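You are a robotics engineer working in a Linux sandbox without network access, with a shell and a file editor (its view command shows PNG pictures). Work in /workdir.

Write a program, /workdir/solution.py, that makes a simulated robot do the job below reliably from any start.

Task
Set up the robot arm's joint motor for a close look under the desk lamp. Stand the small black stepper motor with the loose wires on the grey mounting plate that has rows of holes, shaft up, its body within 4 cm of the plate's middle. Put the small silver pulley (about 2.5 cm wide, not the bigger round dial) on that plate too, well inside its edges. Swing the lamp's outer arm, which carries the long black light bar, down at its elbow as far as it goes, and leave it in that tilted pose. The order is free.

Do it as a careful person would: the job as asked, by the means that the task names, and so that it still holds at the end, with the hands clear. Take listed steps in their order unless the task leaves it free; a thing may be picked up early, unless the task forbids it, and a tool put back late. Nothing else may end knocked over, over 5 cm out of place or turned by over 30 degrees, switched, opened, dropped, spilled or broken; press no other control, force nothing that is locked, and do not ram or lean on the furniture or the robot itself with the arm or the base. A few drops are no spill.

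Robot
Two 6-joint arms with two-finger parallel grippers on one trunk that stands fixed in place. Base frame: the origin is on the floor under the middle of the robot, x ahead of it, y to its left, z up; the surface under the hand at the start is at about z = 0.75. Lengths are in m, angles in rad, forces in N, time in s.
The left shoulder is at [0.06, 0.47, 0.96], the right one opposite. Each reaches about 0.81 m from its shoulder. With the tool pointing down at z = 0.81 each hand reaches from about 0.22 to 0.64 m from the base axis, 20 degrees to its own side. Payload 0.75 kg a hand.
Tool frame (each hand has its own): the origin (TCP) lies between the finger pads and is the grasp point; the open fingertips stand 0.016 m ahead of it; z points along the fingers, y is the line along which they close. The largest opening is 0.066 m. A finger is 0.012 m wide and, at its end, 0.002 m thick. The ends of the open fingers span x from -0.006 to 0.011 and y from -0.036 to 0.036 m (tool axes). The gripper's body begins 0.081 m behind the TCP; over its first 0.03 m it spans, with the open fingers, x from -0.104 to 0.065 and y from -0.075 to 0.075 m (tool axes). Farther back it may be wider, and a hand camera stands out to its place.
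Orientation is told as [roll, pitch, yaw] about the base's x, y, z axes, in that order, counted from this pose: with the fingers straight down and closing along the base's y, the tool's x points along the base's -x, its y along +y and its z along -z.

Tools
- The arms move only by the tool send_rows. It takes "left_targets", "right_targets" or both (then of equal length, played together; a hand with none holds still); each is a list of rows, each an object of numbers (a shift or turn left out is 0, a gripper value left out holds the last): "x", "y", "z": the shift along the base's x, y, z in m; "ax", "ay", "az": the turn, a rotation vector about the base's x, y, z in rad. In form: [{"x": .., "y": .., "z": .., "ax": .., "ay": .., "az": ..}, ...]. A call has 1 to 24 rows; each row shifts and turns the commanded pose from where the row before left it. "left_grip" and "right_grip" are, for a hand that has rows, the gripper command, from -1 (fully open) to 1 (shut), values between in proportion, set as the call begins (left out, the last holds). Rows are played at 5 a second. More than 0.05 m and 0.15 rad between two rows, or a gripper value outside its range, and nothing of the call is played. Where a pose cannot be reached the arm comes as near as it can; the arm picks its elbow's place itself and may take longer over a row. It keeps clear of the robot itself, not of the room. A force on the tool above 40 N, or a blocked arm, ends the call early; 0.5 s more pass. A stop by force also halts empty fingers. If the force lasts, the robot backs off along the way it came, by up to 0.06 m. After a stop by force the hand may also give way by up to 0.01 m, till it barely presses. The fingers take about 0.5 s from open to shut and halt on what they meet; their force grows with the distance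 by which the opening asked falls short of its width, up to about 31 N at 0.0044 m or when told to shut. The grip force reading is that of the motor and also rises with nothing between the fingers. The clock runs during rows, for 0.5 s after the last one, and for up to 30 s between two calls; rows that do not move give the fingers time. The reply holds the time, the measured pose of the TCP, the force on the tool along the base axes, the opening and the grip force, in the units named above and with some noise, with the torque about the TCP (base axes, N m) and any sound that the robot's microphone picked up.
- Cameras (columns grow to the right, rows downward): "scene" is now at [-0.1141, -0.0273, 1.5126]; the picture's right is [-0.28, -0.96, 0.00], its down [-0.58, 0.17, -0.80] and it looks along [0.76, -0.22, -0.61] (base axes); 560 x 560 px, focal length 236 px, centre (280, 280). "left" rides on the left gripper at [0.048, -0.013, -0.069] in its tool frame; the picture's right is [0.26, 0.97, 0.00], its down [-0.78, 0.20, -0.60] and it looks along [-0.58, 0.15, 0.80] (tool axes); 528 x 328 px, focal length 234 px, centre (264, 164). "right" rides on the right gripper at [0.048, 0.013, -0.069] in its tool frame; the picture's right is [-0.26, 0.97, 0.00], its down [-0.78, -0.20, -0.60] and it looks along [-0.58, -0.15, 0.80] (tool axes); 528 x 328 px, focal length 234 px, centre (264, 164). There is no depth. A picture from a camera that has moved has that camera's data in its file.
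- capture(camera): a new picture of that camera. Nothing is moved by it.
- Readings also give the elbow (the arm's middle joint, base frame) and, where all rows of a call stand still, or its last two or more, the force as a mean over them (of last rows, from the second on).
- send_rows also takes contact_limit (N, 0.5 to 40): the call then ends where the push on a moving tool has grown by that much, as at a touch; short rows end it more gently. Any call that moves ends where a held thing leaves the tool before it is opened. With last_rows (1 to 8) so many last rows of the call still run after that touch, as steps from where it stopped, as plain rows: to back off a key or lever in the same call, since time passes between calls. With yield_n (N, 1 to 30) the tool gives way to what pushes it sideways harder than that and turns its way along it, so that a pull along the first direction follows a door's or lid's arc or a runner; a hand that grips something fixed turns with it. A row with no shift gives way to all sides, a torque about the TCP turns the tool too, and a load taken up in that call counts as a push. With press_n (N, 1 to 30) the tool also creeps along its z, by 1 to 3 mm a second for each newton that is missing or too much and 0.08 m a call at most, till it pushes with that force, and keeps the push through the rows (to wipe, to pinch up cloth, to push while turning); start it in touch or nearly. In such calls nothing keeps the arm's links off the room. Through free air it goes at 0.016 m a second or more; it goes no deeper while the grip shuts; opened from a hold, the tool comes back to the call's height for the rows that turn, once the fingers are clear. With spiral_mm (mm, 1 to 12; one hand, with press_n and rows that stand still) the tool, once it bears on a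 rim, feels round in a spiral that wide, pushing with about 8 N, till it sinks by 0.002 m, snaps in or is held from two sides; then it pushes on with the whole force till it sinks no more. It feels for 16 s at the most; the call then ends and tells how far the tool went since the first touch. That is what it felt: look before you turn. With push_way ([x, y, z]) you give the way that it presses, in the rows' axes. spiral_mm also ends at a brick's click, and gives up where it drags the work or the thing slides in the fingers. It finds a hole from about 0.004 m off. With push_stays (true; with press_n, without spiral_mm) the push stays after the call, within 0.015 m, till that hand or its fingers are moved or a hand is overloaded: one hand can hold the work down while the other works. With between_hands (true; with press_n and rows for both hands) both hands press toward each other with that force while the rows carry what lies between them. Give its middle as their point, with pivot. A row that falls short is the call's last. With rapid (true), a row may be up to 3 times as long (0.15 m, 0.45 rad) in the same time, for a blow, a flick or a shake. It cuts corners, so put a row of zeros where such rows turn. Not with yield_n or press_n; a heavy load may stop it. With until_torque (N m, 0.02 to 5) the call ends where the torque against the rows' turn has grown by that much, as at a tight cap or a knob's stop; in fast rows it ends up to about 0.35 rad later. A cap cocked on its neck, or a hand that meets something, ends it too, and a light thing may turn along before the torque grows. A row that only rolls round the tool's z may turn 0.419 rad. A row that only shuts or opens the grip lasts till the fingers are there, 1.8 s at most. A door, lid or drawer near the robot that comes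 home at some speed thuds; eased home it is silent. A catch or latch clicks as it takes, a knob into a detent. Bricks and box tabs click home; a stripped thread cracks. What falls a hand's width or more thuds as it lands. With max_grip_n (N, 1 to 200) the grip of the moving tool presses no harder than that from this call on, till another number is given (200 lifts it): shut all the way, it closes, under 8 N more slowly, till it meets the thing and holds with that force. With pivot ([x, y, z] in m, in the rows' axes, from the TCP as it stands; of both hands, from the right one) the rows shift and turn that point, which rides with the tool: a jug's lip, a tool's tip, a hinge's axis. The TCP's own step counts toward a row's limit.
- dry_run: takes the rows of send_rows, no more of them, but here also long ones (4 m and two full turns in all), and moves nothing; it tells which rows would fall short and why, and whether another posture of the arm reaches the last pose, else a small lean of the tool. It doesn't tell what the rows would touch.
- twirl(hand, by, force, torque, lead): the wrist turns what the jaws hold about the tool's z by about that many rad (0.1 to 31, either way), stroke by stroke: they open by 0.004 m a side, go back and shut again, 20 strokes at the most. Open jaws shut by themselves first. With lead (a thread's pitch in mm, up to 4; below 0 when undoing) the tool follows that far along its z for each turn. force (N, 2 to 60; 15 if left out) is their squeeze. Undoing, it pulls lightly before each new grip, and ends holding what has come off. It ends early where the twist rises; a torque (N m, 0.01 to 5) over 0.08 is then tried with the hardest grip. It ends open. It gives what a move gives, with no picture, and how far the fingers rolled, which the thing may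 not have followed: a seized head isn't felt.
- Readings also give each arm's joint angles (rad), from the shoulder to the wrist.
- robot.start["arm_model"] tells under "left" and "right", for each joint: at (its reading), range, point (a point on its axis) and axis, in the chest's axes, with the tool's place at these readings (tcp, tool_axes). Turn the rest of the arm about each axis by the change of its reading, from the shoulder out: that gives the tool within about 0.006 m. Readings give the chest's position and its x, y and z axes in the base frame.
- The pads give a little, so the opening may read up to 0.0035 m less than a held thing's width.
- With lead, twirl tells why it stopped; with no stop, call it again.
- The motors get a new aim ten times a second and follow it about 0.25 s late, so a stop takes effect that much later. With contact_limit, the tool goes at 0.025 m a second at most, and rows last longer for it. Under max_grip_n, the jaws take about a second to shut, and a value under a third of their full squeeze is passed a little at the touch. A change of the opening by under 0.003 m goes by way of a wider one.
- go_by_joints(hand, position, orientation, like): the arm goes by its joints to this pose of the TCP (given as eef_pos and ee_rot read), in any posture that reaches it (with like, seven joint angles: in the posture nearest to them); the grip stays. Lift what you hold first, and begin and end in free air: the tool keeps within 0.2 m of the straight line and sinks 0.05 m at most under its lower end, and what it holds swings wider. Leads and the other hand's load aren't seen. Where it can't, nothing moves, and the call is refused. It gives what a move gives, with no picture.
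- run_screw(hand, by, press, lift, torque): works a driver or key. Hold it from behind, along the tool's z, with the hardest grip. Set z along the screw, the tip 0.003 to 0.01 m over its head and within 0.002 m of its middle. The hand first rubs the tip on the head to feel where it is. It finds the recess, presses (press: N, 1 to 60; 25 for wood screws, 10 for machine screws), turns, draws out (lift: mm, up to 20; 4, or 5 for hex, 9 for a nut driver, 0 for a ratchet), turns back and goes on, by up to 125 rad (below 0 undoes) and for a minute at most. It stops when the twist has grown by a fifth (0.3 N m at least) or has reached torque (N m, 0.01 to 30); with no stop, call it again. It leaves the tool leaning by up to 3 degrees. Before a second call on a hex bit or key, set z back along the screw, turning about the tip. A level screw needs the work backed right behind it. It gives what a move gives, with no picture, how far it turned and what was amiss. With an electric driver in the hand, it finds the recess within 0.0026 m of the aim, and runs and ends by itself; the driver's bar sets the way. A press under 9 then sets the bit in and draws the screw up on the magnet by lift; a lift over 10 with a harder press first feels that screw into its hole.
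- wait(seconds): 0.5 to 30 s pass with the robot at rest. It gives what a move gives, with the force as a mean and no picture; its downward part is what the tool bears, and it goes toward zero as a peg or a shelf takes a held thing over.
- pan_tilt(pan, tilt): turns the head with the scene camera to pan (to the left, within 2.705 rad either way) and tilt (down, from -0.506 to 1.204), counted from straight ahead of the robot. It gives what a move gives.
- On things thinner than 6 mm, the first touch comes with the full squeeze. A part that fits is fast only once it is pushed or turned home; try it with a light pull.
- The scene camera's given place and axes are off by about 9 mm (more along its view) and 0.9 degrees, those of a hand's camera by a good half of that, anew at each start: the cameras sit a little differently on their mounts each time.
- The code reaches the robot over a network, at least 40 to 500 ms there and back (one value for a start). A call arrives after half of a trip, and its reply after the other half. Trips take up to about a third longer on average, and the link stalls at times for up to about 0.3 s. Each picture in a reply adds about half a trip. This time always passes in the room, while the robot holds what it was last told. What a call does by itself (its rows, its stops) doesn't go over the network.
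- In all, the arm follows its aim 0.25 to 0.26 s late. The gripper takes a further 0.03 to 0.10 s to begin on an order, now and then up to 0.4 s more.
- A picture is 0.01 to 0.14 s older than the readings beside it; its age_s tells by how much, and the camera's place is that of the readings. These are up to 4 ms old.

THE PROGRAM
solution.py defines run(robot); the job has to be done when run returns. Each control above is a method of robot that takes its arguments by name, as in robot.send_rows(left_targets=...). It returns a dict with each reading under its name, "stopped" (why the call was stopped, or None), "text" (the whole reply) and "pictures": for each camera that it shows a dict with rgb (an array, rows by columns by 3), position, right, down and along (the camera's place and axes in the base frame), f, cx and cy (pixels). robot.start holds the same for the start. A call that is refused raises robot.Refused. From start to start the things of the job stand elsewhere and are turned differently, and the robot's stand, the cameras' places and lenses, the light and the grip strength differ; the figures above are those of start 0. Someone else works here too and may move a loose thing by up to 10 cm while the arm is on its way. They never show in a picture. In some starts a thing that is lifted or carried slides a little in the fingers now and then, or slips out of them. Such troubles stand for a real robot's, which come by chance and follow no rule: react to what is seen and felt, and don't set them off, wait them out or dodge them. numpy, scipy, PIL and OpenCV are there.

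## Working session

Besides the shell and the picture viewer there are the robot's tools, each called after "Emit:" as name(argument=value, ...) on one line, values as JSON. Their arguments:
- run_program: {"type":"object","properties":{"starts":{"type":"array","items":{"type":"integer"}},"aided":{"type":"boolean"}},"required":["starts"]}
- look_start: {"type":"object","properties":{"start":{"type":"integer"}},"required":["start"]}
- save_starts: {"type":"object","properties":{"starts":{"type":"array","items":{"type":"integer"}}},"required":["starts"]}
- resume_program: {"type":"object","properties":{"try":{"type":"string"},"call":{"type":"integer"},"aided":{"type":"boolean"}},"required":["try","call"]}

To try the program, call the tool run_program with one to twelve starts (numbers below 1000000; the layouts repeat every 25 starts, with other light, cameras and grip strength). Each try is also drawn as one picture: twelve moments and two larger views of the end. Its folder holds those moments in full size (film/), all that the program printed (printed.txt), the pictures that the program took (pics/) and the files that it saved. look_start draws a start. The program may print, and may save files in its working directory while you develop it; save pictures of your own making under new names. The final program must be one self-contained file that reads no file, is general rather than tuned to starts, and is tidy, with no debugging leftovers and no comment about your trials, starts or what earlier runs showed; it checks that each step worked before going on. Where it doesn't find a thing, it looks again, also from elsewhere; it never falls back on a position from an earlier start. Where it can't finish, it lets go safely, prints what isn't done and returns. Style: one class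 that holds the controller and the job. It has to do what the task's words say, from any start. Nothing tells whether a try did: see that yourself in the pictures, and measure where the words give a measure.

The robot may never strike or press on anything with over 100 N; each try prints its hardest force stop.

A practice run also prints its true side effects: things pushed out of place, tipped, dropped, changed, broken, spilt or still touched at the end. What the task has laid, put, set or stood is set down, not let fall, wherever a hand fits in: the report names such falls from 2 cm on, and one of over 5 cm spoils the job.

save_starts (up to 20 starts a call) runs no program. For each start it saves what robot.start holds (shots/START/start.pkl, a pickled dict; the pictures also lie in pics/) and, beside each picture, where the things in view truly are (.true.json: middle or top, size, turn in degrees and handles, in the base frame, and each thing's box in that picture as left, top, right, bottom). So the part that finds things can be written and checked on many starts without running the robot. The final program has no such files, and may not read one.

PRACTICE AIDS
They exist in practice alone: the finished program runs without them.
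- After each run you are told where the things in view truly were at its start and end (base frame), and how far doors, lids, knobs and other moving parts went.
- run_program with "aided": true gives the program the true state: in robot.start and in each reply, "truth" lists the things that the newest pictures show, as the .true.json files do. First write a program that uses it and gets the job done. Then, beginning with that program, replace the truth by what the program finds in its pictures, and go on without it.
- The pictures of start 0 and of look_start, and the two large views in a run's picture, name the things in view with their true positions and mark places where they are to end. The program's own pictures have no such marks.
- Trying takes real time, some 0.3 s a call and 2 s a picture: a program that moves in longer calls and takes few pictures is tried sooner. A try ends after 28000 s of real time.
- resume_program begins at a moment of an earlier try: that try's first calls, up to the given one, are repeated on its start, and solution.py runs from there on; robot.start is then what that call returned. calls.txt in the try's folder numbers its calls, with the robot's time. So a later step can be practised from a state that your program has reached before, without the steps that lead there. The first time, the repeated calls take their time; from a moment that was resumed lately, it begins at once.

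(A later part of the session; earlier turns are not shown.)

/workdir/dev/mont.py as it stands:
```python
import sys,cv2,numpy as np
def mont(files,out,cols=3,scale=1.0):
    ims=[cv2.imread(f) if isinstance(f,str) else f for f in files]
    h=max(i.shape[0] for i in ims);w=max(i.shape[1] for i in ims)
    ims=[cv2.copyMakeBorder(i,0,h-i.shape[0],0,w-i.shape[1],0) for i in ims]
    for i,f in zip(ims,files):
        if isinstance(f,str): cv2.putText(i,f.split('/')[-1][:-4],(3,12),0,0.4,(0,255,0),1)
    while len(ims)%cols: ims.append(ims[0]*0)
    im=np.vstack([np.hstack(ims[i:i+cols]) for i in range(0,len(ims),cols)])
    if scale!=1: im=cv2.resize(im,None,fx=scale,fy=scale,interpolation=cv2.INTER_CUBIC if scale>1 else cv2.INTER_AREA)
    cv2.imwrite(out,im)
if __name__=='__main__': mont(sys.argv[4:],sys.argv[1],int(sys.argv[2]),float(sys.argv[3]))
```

```bash
cd /workdir; head -22 runs/007_start0/printed.txt | cut -c1-150;  python3 dev/mont.py v/a.png 4 0.8 $(ls runs/007_start0/pics/*left.png runs/007_start0/pics/*right.png | grep -v 000_ | sed -n '2,17p;20p;22,23p')
```

```text
 l 5.2 [0.336 0.02  0.886] e [-0.2  0.7 -0.3] 0.4 F [-10.3, 18.6, -2.2] 0.0661 [ 1.02  0.69  1.12 -0.    1.35  1.04]
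 l 6.7 [0.336 0.02  0.846] e [-0.6 -1.7 -1.8] 0.3 F [1.0, -3.7, 5.9] 0.0661 [1.02 0.74 1.16 0.   1.25 1.04]
 l 8.2 [0.336 0.02  0.811] e [-0.3  0.1 -6.2] 0.6 F [0.6, -3.1, 5.2] 0.0661 [1.02 0.8  1.2  0.   1.16 1.04]
 l 9.8 [0.336 0.02  0.774] e [-1.7  2.3 -5.5] 0.8 F [1.3, -3.5, 11.6] 0.0655 [1.02 0.85 1.22 0.   1.08 1.03]
opening 0.0347 30.3
 l 13.0 [0.336 0.02  0.791] e [-2.6  3.6 -9.5] 1.4 F [0.1, 1.1, -10.3] 0.0347 [1.02 0.83 1.21 0.   1.12 1.04]
 l 14.6 [0.336 0.02  0.782] e [-0.7  2.2  0.4] 0.6 F [12.1, -20.3, -8.6] 0.0347 [ 1.02  0.83  1.22 -0.    1.1   1.04]
 l 15.7 [0.336 0.02  0.778] e [ 0.4 -1.8  3.1] 0.7 F [-3.6, 2.9, 3.8] 0.0347 [1.02 0.83 1.23 0.   1.08 1.03]
 l 16.9 [0.336 0.02  0.774] e [-0.4  1.  -1.3] 0.2 F [-7.1, 11.7, 4.0] 0.0345 [ 1.02  0.84  1.23 -0.    1.08  1.04]
 l 18.0 [0.336 0.02  0.77 ] e [ 0.7  0.5 -0.7] 0.3 F [-9.8, 14.9, 4.1] 0.0345 [ 1.02  0.85  1.22 -0.    1.07  1.04]
 l 19.2 [0.336 0.02  0.766] e [ 1.  -1.5  1.7] 0.5 F [-8.4, 14.5, 5.0] 0.0345 [1.02 0.86 1.22 0.   1.06 1.03]
 l 22.9 [0.336 0.02  0.886] e [ 0.3  1.7 -1. ] 0.6 F [0.9, 0.0, -7.8] 0.0655 [ 1.02  0.69  1.12 -0.    1.35  1.03]
 l 27.7 [0.3  0.47 1.1 ] e [-1.   0.6 10.7] 1.4 F [3.0, -0.3, -7.6] 0.0655 [-0.01 -0.4   1.8   0.    1.72 -0.01]
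 r 30.5 [ 0.338 -0.279  1.251] e [1.4 0.2 4.2] 0.4 F [-4.6, -7.0, -9.0] 0.0658 [ 0.81 -0.4   1.51 -0.37  1.32  0.47]
 r 32.4 [ 0.418 -0.279  1.281] e [0.6 0.7 3.8] 0.7 F [-8.0, -6.2, -10.5] 0.0658 [ 0.79 -0.21  1.35 -0.68  1.24  0.75]
 r 34.2 [ 0.478 -0.279  1.321] e [ 1.2 -0.   1.6] 0.7 F [-10.3, -6.0, -12.2] 0.0658 [ 0.67 -0.04  1.09 -0.64  1.17  0.62]
 r 36.3 [ 0.538 -0.279  1.301] e [0.8 0.6 1.2] 0.0 F [0.4, 1.1, 6.9] 0.0658 [ 0.58  0.02  1.18 -0.74  0.89  0.72]
 r 38.0 [ 0.541 -0.279  1.284] e [1.  0.5 0.2] 0.5 F [13.4, 11.0, 11.3] 0.0658 [ 0.58  0.02  1.24 -0.74  0.86  0.75]
 r 39.2 [ 0.541 -0.279  1.277] e [-0.3  0.5 -0.1] 0.8 F [14.7, 9.3, 11.0] 0.0658 [ 0.58 -0.    1.3  -0.78  0.82  0.81]
 r 40.3 [ 0.541 -0.279  1.269] e [-2.8 -0.4  5.8] 1.1 F [13.3, 8.1, 11.4] 0.0658 [ 0.58 -0.02  1.35 -0.82  0.79  0.84]
 r 41.7 [ 0.541 -0.279  1.261] e [-0.8 -0.1  1.1] 0.6 F [-1.6, 0.8, 9.6] 0.0658 [ 0.58 -0.02  1.39 -0.86  0.76  0.9 ]
 r 42.8 [ 0.542 -0.279  1.254] e [ 2.9  0.5 -0.2] 0.4 F [0.1, 2.1, 10.0] 0.0658 [ 0.58 -0.02  1.42 -0.9   0.73  0.94]
```

View /workdir/v/a.png

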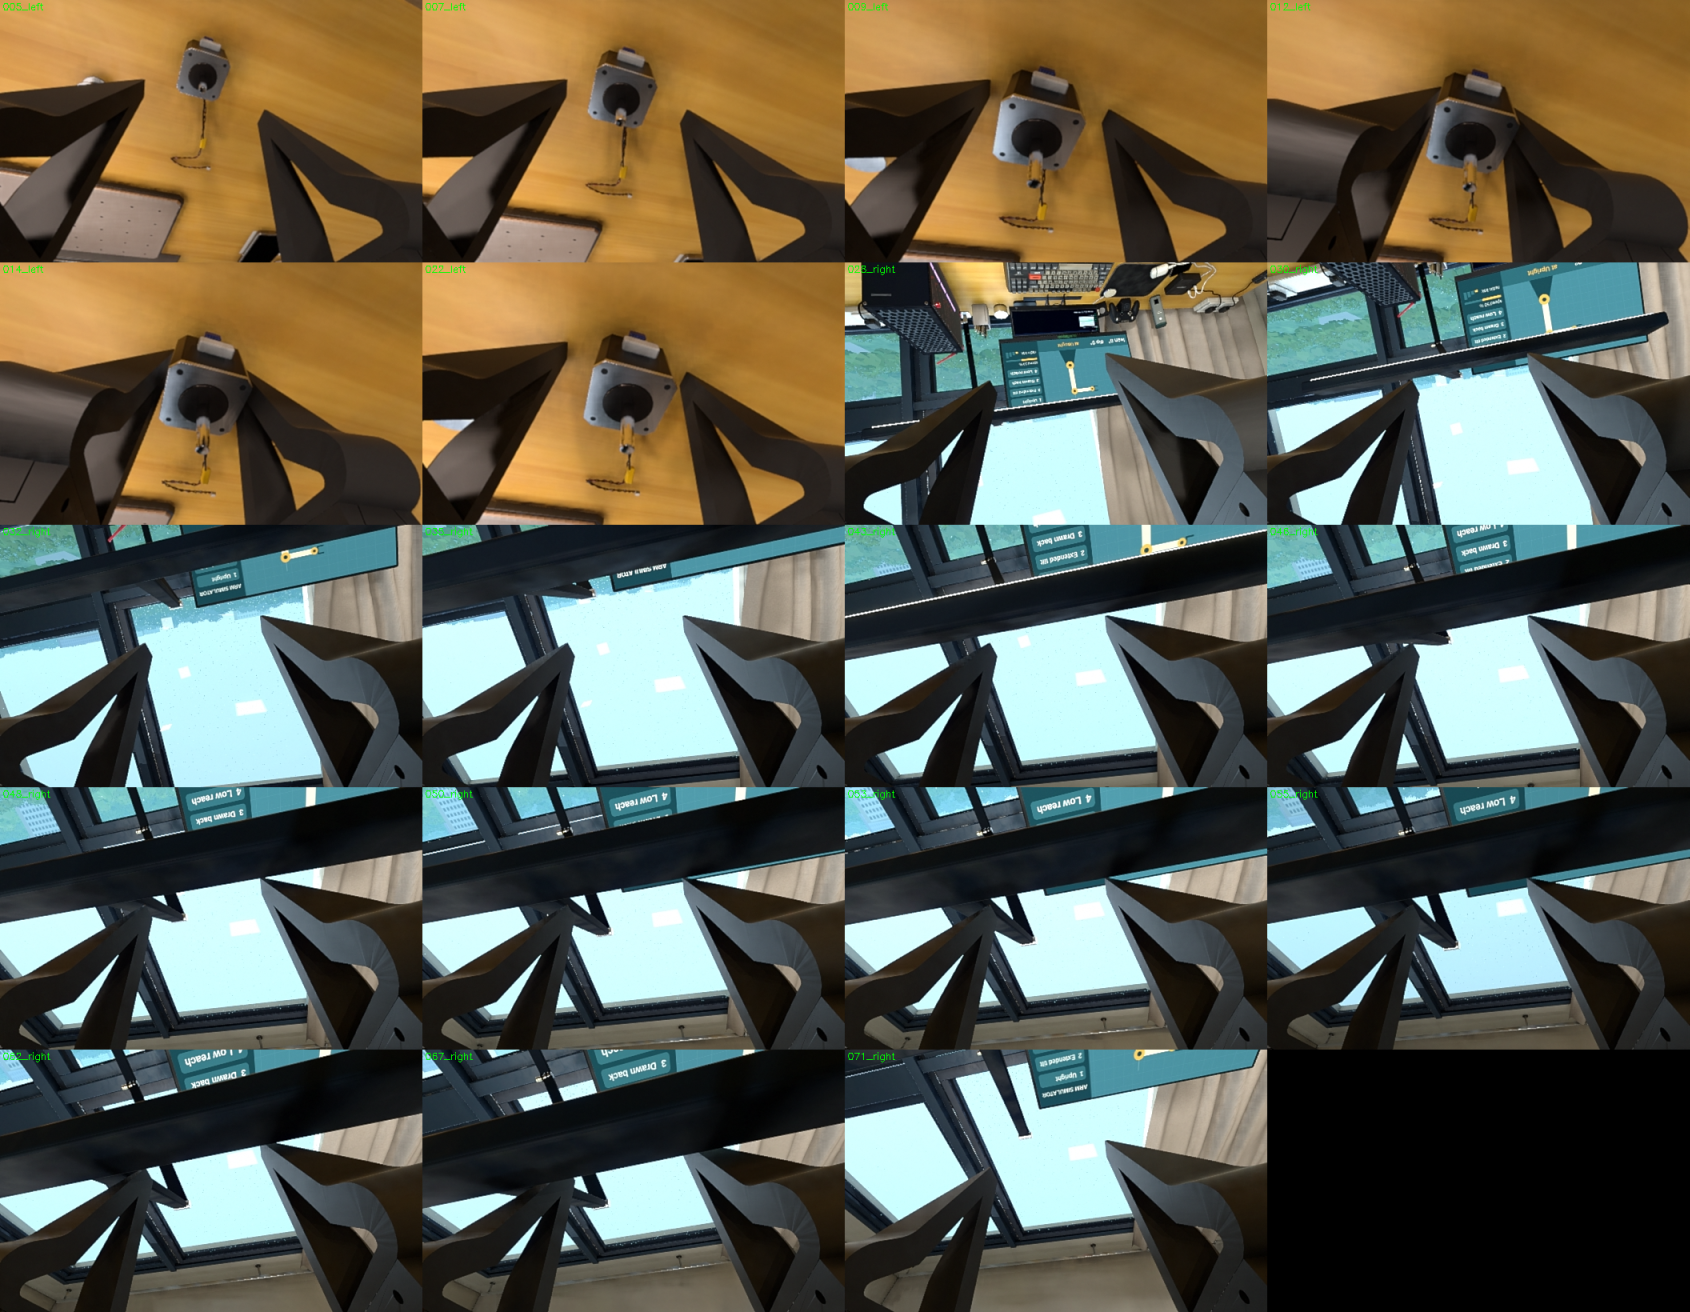

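```bash
cd /workdir; cat > dev/util.py <<'EOF'
import cv2,numpy as np,pickle,json,sys
from mont import mont
np.set_printoptions(suppress=True,linewidth=200)
def start(s): return pickle.load(open(f'/workdir/shots/{s}/start.pkl','rb'))
def true(s): return {t['name']:t for t in json.load(open(f'/workdir/shots/{s}/pics/000_scene.true.json'))['things']}
def crop(im,x,y,w=150,h=130,k=5,g=0.7,tick=20):
    if isinstance(im,str): im=cv2.imread(im)
    im=im[y:y+h,x:x+w]
    im=(255*(im/255.)**g).astype(np.uint8)
    im=cv2.resize(im,None,fx=k,fy=k,interpolation=cv2.INTER_CUBIC)
    if tick:
        for a in range((x//tick+1)*tick,x+w,tick): cv2.putText(im,str(a),(int((a-x+.5)*k)-2,12),0,.4,(0,0,255),1); cv2.line(im,(int((a-x+.5)*k),14),(int((a-x+.5)*k),24),(0,0,255))
        for a in range((y//tick+1)*tick,y+h,tick): cv2.putText(im,str(a),(12,int((a-y+.5)*k)+4),0,.4,(0,0,255),1); cv2.line(im,(0,int((a-y+.5)*k)),(10,int((a-y+.5)*k)),(0,0,255))
    return im
EOF
cd dev; python3 - <<'EOF'
from util import *
L=np.array([start(s)['pictures']['left']['rgb'].max(2) for s in range(25)]);R=np.array([start(s)['pictures']['right']['rgb'].max(2) for s in range(25)])
a=np.hstack([(L<75).mean(0),(R<75).mean(0)])
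a=cv2.cvtColor((255*a).astype(np.uint8),cv2.COLOR_GRAY2BGR)
b=crop('../runs/007_start0/pics/005_left.png',120,80,264,110,4,.55)
c=crop('../runs/006_start0/pics/131_right.png',130,90,264,110,4,.55)
cv2.imwrite('../v/a.png',np.vstack([a,b,c]))
EOF
```

```text
(no output)
```

View /workdir/v/a.png

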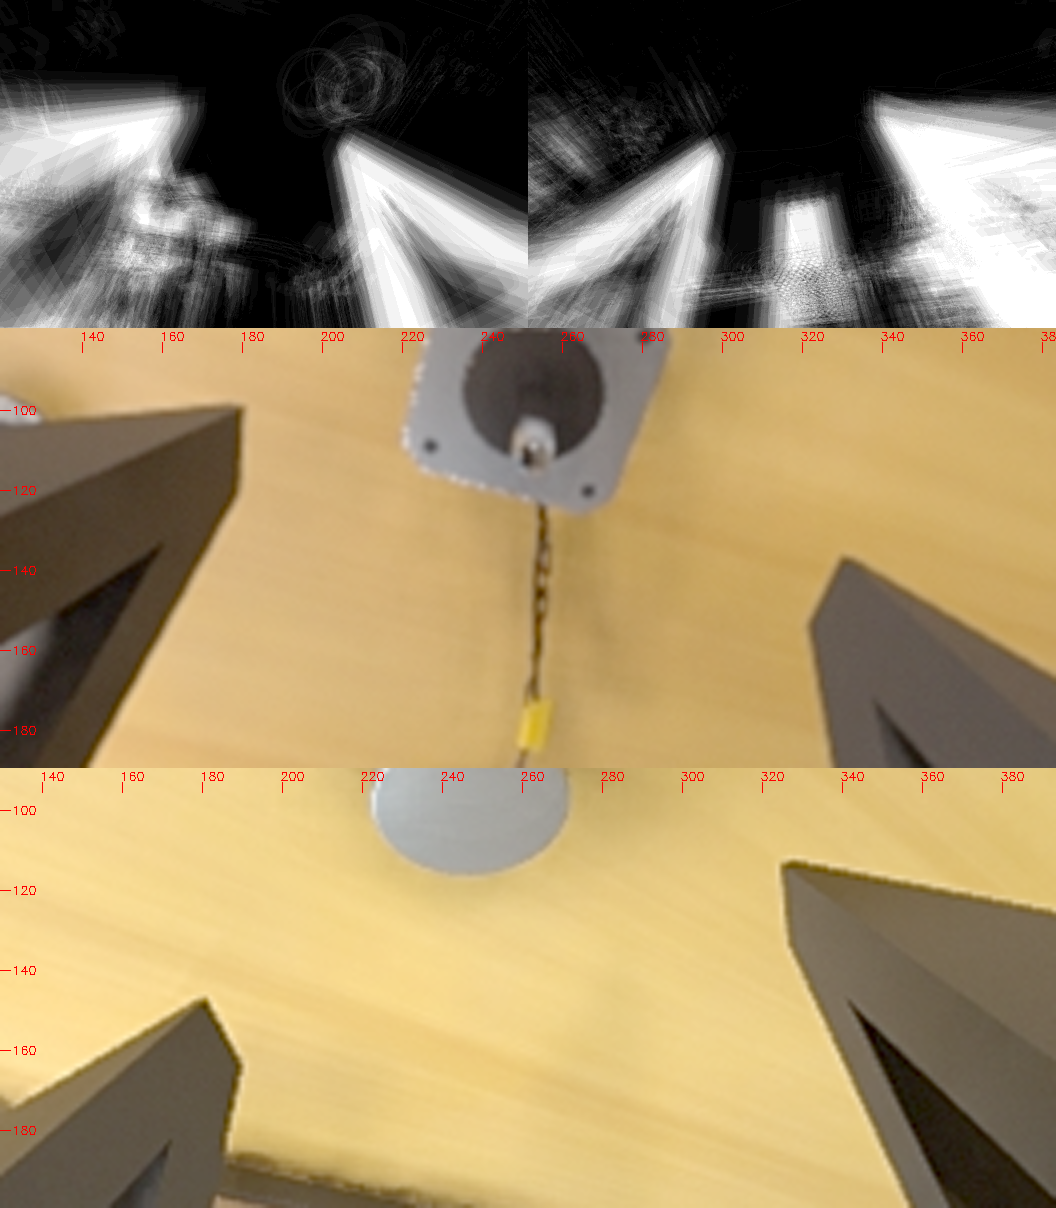

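```bash
cd /workdir; cat > dev/aided1.py <<'EOF'
import pickle
from types import SimpleNamespace
import cv2
import numpy as np

DESK_Z = 0.75
PLATE_H = 0.016
UP = np.array([0.0, 0.0, 1.0])
PARK = {"left": np.array([0.27, 0.50, 0.98]), "right": np.array([0.27, -0.50, 0.98])}
LAG_BACK = np.array([4, 36, 26, 5, 0, 5]) * 1e-3
LAG_FORTH = np.array([-4, -3, 7, -5, -13, -5]) * 1e-3
LAG_RATE = np.array([2, 6, 3, 1, 2, 1])
JOINTS = [0, 1, 3, 4, 5, 6]


def turn(vector):
    return cv2.Rodrigues(np.asarray(vector, float))[0]


def turn_vector(matrix):
    return cv2.Rodrigues(np.ascontiguousarray(matrix))[0].ravel()


def yaw(angle):
    return turn([0.0, 0.0, angle])


def wrap(angle):
    return (angle + np.pi) % (2 * np.pi) - np.pi


def tool_axes(heading, tilt):
    return yaw(heading) @ turn([0.0, -tilt, 0.0]) @ np.diag([-1.0, 1.0, -1.0])


def pose(at, heading, tilt):
    return SimpleNamespace(at=np.array(at, float), heading=heading, tilt=tilt)


def shifted(p, by):
    return pose(p.at + by, p.heading, p.tilt)


def backed_off(p, distance):
    return shifted(p, tool_axes(p.heading, p.tilt) @ [0.25 * distance, 0.0, -distance])


def arm_model(start, hand):
    model, chest = start["arm_model"][hand], np.array(start["chest position"])
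    axes = np.array(model["axis"])[JOINTS]
    u, _, vt = np.linalg.svd(np.array(model["tool_axes"]).T)
    return SimpleNamespace(at=np.array(model["at"])[JOINTS], range=np.array(model["range"])[JOINTS],
                           points=np.array(model["point"])[JOINTS] + chest,
                           axes=axes / np.linalg.norm(axes, axis=1, keepdims=True),
                           tcp=np.array(model["tcp"]) + chest, tool=u @ vt)


def forward(arm, q):
    rot, shift, points, axes = np.eye(3), np.zeros(3), [], []
    for point, axis, angle in zip(arm.points, arm.axes, q - arm.at):
        points.append(rot @ point + shift)
        axes.append(rot @ axis)
        step = turn(axes[-1] * angle)
        rot, shift = step @ rot, step @ (shift - points[-1]) + points[-1]
    tcp, axes = rot @ arm.tcp + shift, np.array(axes)
    return tcp, rot @ arm.tool, np.vstack([np.cross(axes, tcp - np.array(points)).T, axes.T])


def inverse(arm, target, q):
    axes = tool_axes(target.heading, target.tilt)
    for _ in range(25):
        tcp, tool, jacobian = forward(arm, q)
        miss = np.r_[target.at - tcp, turn_vector(axes @ tool.T)]
        if np.abs(miss).max() < 5e-5:
            return q
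        step = np.linalg.solve(jacobian.T @ jacobian + 1e-6 * np.eye(6), jacobian.T @ miss)
        q = q + step * min(1.0, 0.3 / np.abs(step).max())
    return None


def joint_path(arm, q, poses, step=0.025, margin=0.0):
    path = []
    for a, b in zip(poses, poses[1:]):
        swing = np.hypot(b.heading - a.heading, b.tilt - a.tilt)
        count = int(max(np.linalg.norm(b.at - a.at) / step, swing / (4 * step))) + 1
        for s in np.arange(1, count + 1) / count:
            before = q
            q = inverse(arm, pose(a.at + s * (b.at - a.at), a.heading + s * (b.heading - a.heading),
                                  a.tilt + s * (b.tilt - a.tilt)), q)
            if q is None or np.abs(q - before).max() > 0.3 + 12 * step:
                return None
            room = np.minimum(q - arm.range[:, 0], arm.range[:, 1] - q).min()
            if room < margin or q[2] < 0.3 + 3 * margin or abs(q[4]) < 0.05 + 2 * margin:
                return None
            path.append(q)
    return path


class Job:
    def __init__(self, robot):
        self.robot = robot
        self.state = dict(robot.start)
        self.arms = {hand: arm_model(robot.start, hand) for hand in PARK}
        self.lag = {hand: np.array([0, 2, 7, 0, 0, 0]) * 1e-3 for hand in PARK}
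        self.log = []
        self.T = {}
        self.note(robot.start)

    def note(self, rep):
        for t in rep.get("truth") or []:
            if not (t["name"] == "mounting plate" and "top" not in t):
                self.T[t["name"]] = t

    def look(self, camera, tag=""):
        rep = self.robot.capture(camera=camera)
        self.note(rep)
        self.log.append(dict(tag=tag, camera=camera, pic=rep["pictures"][camera],
                             state={k: v for k, v in self.state.items() if k not in ("pictures", "truth", "text", "arm_model")},
                             truth={k: self.T[k] for k in ("stepper motor", "large pulley", "mounting plate", "lamp head")}))

    def joints(self, hand):
        return np.array(self.state[hand + "_joint angles"])[JOINTS]

    def bearing(self, hand, at):
        d = at - self.arms[hand].points[1]
        return np.arctan2(d[1], d[0])

    def distance(self, hand, at):
        return np.linalg.norm((at - self.arms[hand].points[1])[:2])

    def pose(self, hand):
        at = np.array(self.state[hand + "_eef_pos"])
        tool = forward(self.arms[hand], self.joints(hand))[1]
        radial = self.bearing(hand, at)
        heading = radial + wrap(np.arctan2(-tool[0, 1], tool[1, 1]) - radial)
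        z = yaw(-heading) @ tool[:, 2]
        return pose(at, heading, np.arctan2(z[0], -z[2]))

    def send(self, hand, steps, **options):
        rows = []
        for v in steps:
            count = int(max(np.linalg.norm(v[:3]) / 0.049, np.linalg.norm(v[3:]) / 0.149)) + 1
            rows += [dict(zip(("x", "y", "z", "ax", "ay", "az"), map(float, v / count)))] * count
        for first in range(0, len(rows), 24):
            self.state.update(self.robot.send_rows(**{hand + "_targets": rows[first:first + 24]}, **options))
            if self.state["stopped"]:
                print("STOP", self.state["t"], self.state["stopped"])
                return False
        return True

    def move(self, hand, *targets, step=0.025, tag=""):
        arm, q = self.arms[hand], self.joints(hand)
        path = joint_path(arm, q, [self.pose(hand), *targets], step)
        if path is None:
            raise RuntimeError(f"no path {hand} {targets}")
        lag, steps = self.lag[hand], []
        command = forward(arm, q - lag)
        for before, after in zip([q] + path, path):
            lag = np.clip(lag - LAG_RATE * (after - before), LAG_FORTH, LAG_BACK)
            aim = forward(arm, after - lag)
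            steps.append(np.r_[aim[0] - command[0], turn_vector(aim[1] @ command[1].T)])
            command = aim
        done = self.send(hand, steps)
        reached = self.joints(hand)
        stuck = np.clip(lag + reached - path[-1], LAG_FORTH, LAG_BACK)
        self.lag[hand] = np.where(reached - q > 0.004, LAG_FORTH, np.where(reached - q < -0.004, LAG_BACK, stuck))
        if len(path) > 4:
            self.lag[hand] = lag
        self.say(hand, tag, targets[-1].at)
        return done

    def say(self, h, tag, at):
        s = self.state
        print(tag.ljust(8), h[0], s["t"], np.round(at, 3), "e", np.round(1000 * (s[h + "_eef_pos"] - at), 1), "F", s[h + "_force"], s[h + "_opening"], self.joints(h).round(2))

    def grip(self, hand, value):
        self.send(hand, [np.zeros(6)] * 3, **{hand + "_grip": value})
        return self.state[hand + "_opening"]

    def park(self, hand):
        p = self.pose(hand)
        self.move(hand, shifted(p, UP * max(0.0, 0.87 - p.at[2])), pose(PARK[hand], 0.0, 0.0), step=0.035, tag="park")

    def reaches(self, hand, *poses):
        arm, home = self.arms[hand], pose(PARK[hand], 0.0, 0.0)
        return joint_path(arm, inverse(arm, home, arm.at), [home, *poses], 0.05, 0.06) is not None

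    # ---- truth
    def thing(self, kind):
        if kind == "motor":
            m = self.T["stepper motor"]
            at = np.array(m["centre"]) + yaw(np.radians(m["yaw"] - 1)) @ [-0.053, -0.014, 0]
            return SimpleNamespace(kind=kind, at=np.r_[at[:2], m["foot_top_z"][0]], yaw=np.radians(m["yaw"]), tilt=m["tilt"])
        m = self.T["large pulley"]
        return SimpleNamespace(kind=kind, at=np.r_[m["centre"][:2], m["foot_top_z"][0]], yaw=0.0, tilt=m["tilt"])

    def grip_pose(self, kind, at, heading, tilt):
        clearance, lead = (0.007, 0.008) if kind == "motor" else (0.004, 0.012)
        height = clearance + 0.016 * np.cos(tilt) + 0.008 * np.sin(tilt)
        return pose(at + yaw(heading) @ [-lead * np.sin(tilt), 0.0, height], heading, tilt)

    def route(self, hand, kind, a, b):
        high = DESK_Z + (0.03 if max(a.at[2], b.at[2]) > DESK_Z + 0.033 else 0.03)
        return high

    def plan(self, t):
        P = np.array(self.T["mounting plate"]["top"])
        goal = P + ([-0.005, -0.003, 0] if t.kind == "motor" else [-0.025, -0.075, 0])
        options = []
        radial = self.bearing("right", t.at)
        if t.kind == "pulley":
            for tilt in (0.3, 0.4):
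                for pick_tilt in (tilt, 0.2, 0.1, 0.0):
                    options.append(("right", radial, pick_tilt, goal, self.bearing("right", goal), tilt))
        else:
            heading = radial + wrap(t.yaw - radial)
            if abs(heading - radial) < 0.9:
                for tilt in (0.45, 0.5, 0.55, 0.6):
                    options.append(("right", heading, tilt, goal, self.bearing("right", goal) + 0.05, tilt))
            relay = np.array([min(0.41, P[0] - 0.19), 0.04, DESK_Z])
            for tilt in (0.0, 0.15, 0.3, 0.45, 0.6):
                for hand in sorted(PARK, key=lambda h: self.distance(h, t.at)):
                    found = []
                    for flip in (0.0, np.pi):
                        r0, r1 = self.bearing(hand, t.at), self.bearing(hand, relay)
                        h0, h1 = r0 + wrap(t.yaw + flip - r0), r1 + wrap(self.bearing("right", relay) + flip - r1)
                        found.append((max(abs(h0 - r0), abs(h1 - r1)) + 0.3 * abs(h1 - h0), (hand, h0, tilt, relay, h1, tilt)))
                    options += [o for _, o in sorted(found, key=lambda f: f[0])]
        for hand, h0, t0, to, h1, t1 in options:
            a, b = self.grip_pose(t.kind, t.at, h0, t0), self.grip_pose(t.kind, to, h1, t1)
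            if self.reaches(hand, backed_off(a, 0.08), a, shifted(a, 0.03 * UP), shifted(b, 0.02 * UP), shifted(b, -0.01 * UP), backed_off(b, 0.08)):
                print("PLAN", t.kind, hand, np.round([h0, t0, h1, t1], 2), to.round(3))
                return SimpleNamespace(hand=hand, pick=a, to=to, place=b, final=to is goal, yaw=t.yaw)
        raise RuntimeError("no plan")

    def inspect(self, kind):
        t = self.thing(kind)
        hand = min(PARK, key=lambda h: self.distance(h, t.at) - (0.1 if h == "right" and kind == "pulley" else 0))
        for tilt in (0.0, 0.15, 0.3, 0.45, 0.6):
            view = backed_off(pose(t.at + 0.02 * UP, self.bearing(hand, t.at), tilt), 0.13)
            if self.reaches(hand, view):
                break
        self.use(hand)
        self.move(hand, view, step=0.035, tag="view")
        self.look(hand, kind + " view")
        return self.thing(kind)

    def use(self, hand):
        other = "left" if hand == "right" else "right"
        if np.linalg.norm(self.pose(other).at - PARK[other]) > 0.05:
            self.park(other)

    def transfer(self, kind, t):
        plan = self.plan(t)
        hand = plan.hand
        self.use(hand)
        for back in (0.08, 0.035, 0.008, 0.0):
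            g = self.grip_pose(kind, t.at, plan.pick.heading + wrap(t.yaw - plan.yaw), plan.pick.tilt)
            self.move(hand, backed_off(g, back), step=0.03 if back > 0.05 else 0.012, tag=f"in{back}")
            if back == 0.008:
                continue
            self.look(hand, f"{kind} {back}")
            now = self.thing(kind)
            if np.linalg.norm(now.at - t.at) > 0.01:
                print("MOVED", back, now.at - t.at)
                self.move(hand, backed_off(g, 0.1))
                return False
        print("opening", self.grip(hand, 1.0))
        held = self.pose(hand)
        above = held.at[2] - t.at[2]
        z = DESK_Z + 0.03 + above + max(0, t.at[2] - DESK_Z) * 0.3
        ok = self.move(hand, shifted(held, UP * (z - held.at[2])), step=0.01, tag="lift")
        self.look(hand, kind + " lifted")
        print("   truth z", self.thing(kind).at[2], self.thing(kind).tilt)
        b = plan.place
        ok = ok and self.move(hand, pose(np.r_[b.at[:2], z], b.heading, b.tilt), step=0.015, tag="carry")
        self.look(hand, kind + " carried")
        print("   truth z", self.thing(kind).at[2], self.thing(kind).tilt)
        if ok and self.state[hand + "_opening"] > 0.01:
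            self.move(hand, pose(np.r_[b.at[:2], plan.to[2] + above + 0.006], b.heading, b.tilt), step=0.006, tag="lower")
            p0 = self.pose(hand)
            for i in range(1, 12):
                self.send(hand, [np.array([0, 0, -0.003, 0, 0, 0]), np.zeros(6)])
                self.say(hand, "feel", p0.at - 0.003 * i * UP)
                excess = self.pose(hand).at[2] - (p0.at[2] - 0.003 * i)
                if excess > 0.007:
                    break
            self.send(hand, [np.array([0, 0, excess, 0, 0, 0])])
            self.look(hand, kind + " down")
            print("   truth z", self.thing(kind).at[2], self.thing(kind).tilt, "expected", plan.to[2] + above, self.pose(hand).at[2])
        self.grip(hand, -1.0)
        self.move(hand, backed_off(self.pose(hand), 0.08), step=0.015, tag="out")
        self.look(hand, kind + " placed")
        now = self.thing(kind)
        print("RESULT", kind, now.at - plan.to, now.tilt)
        return ok and plan.final

    def lamp(self):
        L = self.T["lamp head"]
        pv, b = np.array(L["pivot"]), np.array(L["handles"][0]) + [0, 0.01, 0]
        h = "right"
        self.move(h, pose(b + [-0.2, -0.05, -0.1], 0.3, 0.5), pose(b + [-0.12, 0, -0.01], 0.0, 1.0), step=0.035, tag="lamp1"); self.look(h, "lamp view1")
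        self.move(h, pose(b + [-0.10, 0, 0.05], 0.0, 1.0), tag="lamp2"); self.look(h, "lamp view2")
        self.move(h, pose(b + [-0.05, 0, 0.06], 0.0, 1.2), pose(b + [0.01, 0, 0.05], 0.0, 1.25), tag="lamp3"); self.look(h, "lamp over")
        off = np.array([0.01, 0, 0.018])
        def arc(a): return pose(pv + turn([0, -a, 0]) @ (b - pv) + off, 0.0, 1.25 + 0.37 * max(a, 0))
        def angle():
            d = self.pose(h).at - off - pv
            return np.arctan2(-d[2], -d[0]) - np.arctan2(pv[2] - b[2], pv[0] - b[0])
        self.move(h, *[arc(a) for a in np.radians(np.arange(-4, 38, 2))], step=0.01, tag="arc")
        hist = [angle()]
        for i in range(30):
            if not self.move(h, arc(angle() + np.radians(1)), tag=f"a{np.degrees(angle()):.1f}"):
                break
            hist.append(angle())
            if len(hist) > 3 and hist[-1] - hist[-4] < np.radians(0.9):
                break
        self.look(h, "lamp down")
        p = self.pose(h)
        self.move(h, shifted(p, [-0.025, 0, 0.025]), shifted(p, [-0.15, 0, 0.04]), tag="away")
        self.look(h, "lamp left")
        self.move(h, pose(PARK[h] + [0, 0, 0.08], 0, 0.3))
        self.park(h)

    def run(self):
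        for h in PARK:
            self.park(h)
        self.look("scene", "survey")
        for kind in ("pulley", "motor"):
            for i in range(5):
                if self.transfer(kind, self.inspect(kind)):
                    break
            for h in PARK:
                self.use(h)
            self.look("scene", "after " + kind)
        self.lamp()
        self.look("scene", "end")


def run(robot):
    job = Job(robot)
    try:
        job.run()
    finally:
        pickle.dump(job.log, open("log.pkl", "wb"))
        print("\n" * 3)
EOF
cp dev/aided1.py solution.py; cd dev; cat > plantest.py <<'EOF'
from util import *
import aided1 as A, time
class Rb: pass
for s in range(25):
    r=Rb(); r.start=start(s); r.start['truth']=json.load(open(f'/workdir/shots/{s}/pics/000_scene.true.json'))['things']
    j=A.Job(r); t0=time.time()
    m=j.thing('motor'); print(s,m.at.round(3),round(j.distance('left',m.at),2),round(j.distance('right',m.at),2),end=' ')
    try:
        p=j.plan(m)
        if not p.final:
            m.at=p.to; m.yaw=j.bearing('right',p.to); print('      ',end=''); j.plan(m)
        print('      ',end=''); j.plan(j.thing('pulley'))
    except RuntimeError as e: print(e)
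EOF
python3 plantest.py | paste - - - | cut -c1-250 | sed 's/PLAN //g; s/  */ /g'
```

```text
0 [0.336 0.02 0.75 ] 0.53 0.56 motor left [0.02 0. 0.97 0. ] [0.41 0.04 0.75]	 motor right [0.97 0.45 0.63 0.45] [ 0.621 -0.1 0.766]	 pulley right [0.88 0.3 0.5 0.3 ] [ 0.601 -0.172 0.766]
1 [ 0.375 -0.044 0.75 ] 0.6 0.53 motor right [1.75 0.45 0.68 0.45] [ 0.571 -0.1 0.766]	 pulley right [0.89 0.2 0.55 0.3 ] [ 0.551 -0.172 0.766]	2 [0.336 0.164 0.75 ] 0.41 0.69 motor left [-1.47 0. 0.97 0. ] [0.41 0.04 
 motor right [0.97 0.45 0.63 0.45] [ 0.621 -0.1 0.766]	 pulley right [0.67 0.3 0.5 0.3 ] [ 0.601 -0.172 0.766]	3 [0.395 0.156 0.75 ] 0.46 0.71 motor left [-1.22 0. -2.17 0. ] [0.41 0.04 0.75]
 motor right [0.97 0.45 0.63 0.45] [ 0.621 -0.1 0.766]	 pulley right [0.47 0.3 0.5 0.3 ] [ 0.601 -0.172 0.766]	4 [0.348 0.142 0.75 ] 0.44 0.68 motor left [ 0.52 0. -2.17 0. ] [0.41 0.04 0.75]
 motor right [0.97 0.45 0.57 0.45] [ 0.621 -0.15 0.766]	 pulley right [0.55 0.3 0.43 0.3 ] [ 0.601 -0.222 0.766]	5 [0.323 0.082 0.75 ] 0.47 0.61 motor right [1.27 0.45 0.63 0.45] [ 0.621 -0.1 0.766]
 pulley right [0.8 0.3 0.5 0.3] [ 0.601 -0.172 0.766]	6 [0.238 0.109 0.75 ] 0.4 0.61 motor left [-1.71 0. 1. 0. ] [0.386 0.04 0.75 ]	 motor right [1. 0.45 0.68 0.45] [ 0.571 -0.1 0.766]
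 pulley right [1.1 0.3 0.55 0.3 ] [ 0.551 -0.172 0.766]	7 [0.378 0.162 0.75 ] 0.44 0.71 motor left [-0.8 0. 0.97 0. ] [0.41 0.04 0.75]	 motor right [0.97 0.45 0.63 0.45] [ 0.621 -0.1 0.766]
 pulley right [0.45 0.3 0.5 0.3 ] [ 0.601 -0.172 0.766]	8 [0.291 0.118 0.75 ] 0.42 0.63 motor left [-1.15 0. 0.97 0. ] [0.41 0.04 0.75]	 motor right [0.97 0.45 0.63 0.45] [ 0.621 -0.1 0.766]
 pulley right [0.45 0.3 0.5 0.3 ] [ 0.601 -0.172 0.766]	9 [ 0.324 -0.051 0.75 ] 0.58 0.5 motor right [0.24 0.45 0.57 0.45] [ 0.621 -0.15 0.766]	 pulley right [0.36 0.3 0.43 0.3 ] [ 0.601 -0.222 0.766]
10 [0.394 0.161 0.75 ] 0.46 0.71 motor left [-0.65 0. 0.97 0. ] [0.41 0.04 0.75]	 motor right [0.97 0.45 0.63 0.45] [ 0.621 -0.1 0.766]	 pulley right [0.73 0.3 0.5 0.3 ] [ 0.601 -0.172 0.766]
11 [0.416 0.12 0.75 ] 0.5 0.69 motor right [0.77 0.55 0.63 0.55] [ 0.621 -0.1 0.766]	 pulley right [0.55 0.2 0.5 0.3 ] [ 0.601 -0.172 0.766]	12 [0.444 0.009 0.75 ] 0.6 0.61 motor left [-1.48 0.15 0.97 0.15] [0.41 0.04 0.
 motor right [0.97 0.45 0.63 0.45] [ 0.621 -0.1 0.766]	 pulley right [0.83 0.3 0.5 0.3 ] [ 0.601 -0.172 0.766]	13 [0.361 0.059 0.75 ] 0.51 0.61 motor left [-0.14 0. 0.97 0. ] [0.41 0.04 0.75]
 motor right [0.97 0.45 0.63 0.45] [ 0.621 -0.1 0.766]	 pulley right [0.9 0.3 0.5 0.3] [ 0.601 -0.172 0.766]	14 [0.311 0.175 0.75 ] 0.39 0.69 motor left [-1.59 0. 0.97 0. ] [0.41 0.04 0.75]
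 motor right [0.97 0.45 0.63 0.45] [ 0.621 -0.1 0.766]	 pulley right [0.41 0.3 0.5 0.3 ] [ 0.601 -0.172 0.766]	15 [0.415 0.09 0.75 ] 0.52 0.66 motor left [-0.45 0. -2.17 0. ] [0.41 0.04 0.75]
 motor right [0.97 0.5 0.53 0.5 ] [ 0.671 -0.15 0.766]	 pulley right [0.28 0.3 0.4 0.3 ] [ 0.651 -0.222 0.766]	16 [0.327 0.163 0.75 ] 0.41 0.69 motor left [-0.63 0. 1. 0. ] [0.386 0.04 0.75 ]
 motor right [1. 0.45 0.68 0.45] [ 0.571 -0.1 0.766]	 pulley right [0.7 0.2 0.55 0.3 ] [ 0.551 -0.172 0.766]	17 [0.468 0.029 0.75 ] 0.6 0.65 motor left [-0.47 0.15 -2.17 0.15] [0.41 0.04 0.75]
 motor right [0.97 0.45 0.5 0.45] [ 0.621 -0.2 0.766]	 pulley right [0.44 0.3 0.35 0.3 ] [ 0.601 -0.272 0.766]	18 [0.329 0.081 0.75 ] 0.47 0.61 motor left [-1.68 0. 0.97 0. ] [0.41 0.04 0.75]
 motor right [0.97 0.5 0.53 0.5 ] [ 0.671 -0.15 0.766]	 pulley right [0.63 0.3 0.4 0.3 ] [ 0.651 -0.222 0.766]	19 [0.458 0.036 0.75 ] 0.59 0.64 motor left [-1.22 0. -2.17 0. ] [0.41 0.04 0.75]
 motor right [0.97 0.45 0.63 0.45] [ 0.621 -0.1 0.766]	 pulley right [0.54 0.3 0.5 0.3 ] [ 0.601 -0.172 0.766]	20 [0.385 0.177 0.75 ] 0.44 0.72 motor left [0.45 0. 0.97 0. ] [0.41 0.04 0.75]
 motor right [0.97 0.45 0.63 0.45] [ 0.621 -0.1 0.766]	 pulley right [0.64 0.3 0.5 0.3 ] [ 0.601 -0.172 0.766]	21 [0.411 0.048 0.75 ] 0.55 0.63 motor left [-1.24 0. 0.97 0. ] [0.41 0.04 0.75]
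 motor right [0.97 0.45 0.63 0.45] [ 0.621 -0.1 0.766]	 pulley right [0.92 0.3 0.5 0.3 ] [ 0.601 -0.172 0.766]	22 [0.408 0.168 0.75 ] 0.46 0.73 motor left [-2.16 0. -2.17 0. ] [0.41 0.04 0.75]
 motor right [0.97 0.45 0.63 0.45] [ 0.621 -0.1 0.766]	 pulley right [0.62 0.3 0.5 0.3 ] [ 0.601 -0.172 0.766]	23 [ 0.31 -0.042 0.75 ] 0.57 0.5 motor left [-0.91 0. 0.97 0. ] [0.41 0.04 0.75]
 motor right [0.97 0.45 0.63 0.45] [ 0.621 -0.1 0.766]	 pulley right [0.64 0.2 0.5 0.3 ] [ 0.601 -0.172 0.766]	24 [0.27 0.05 0.75] 0.47 0.56 motor left [-0.1 0. 0.97 0. ] [0.41 0.04 0.75]
 motor right [0.97 0.45 0.63 0.45] [ 0.621 -0.1 0.766]	 pulley right [0.48 0.3 0.5 0.3 ] [ 0.601 -0.172 0.766]	
```

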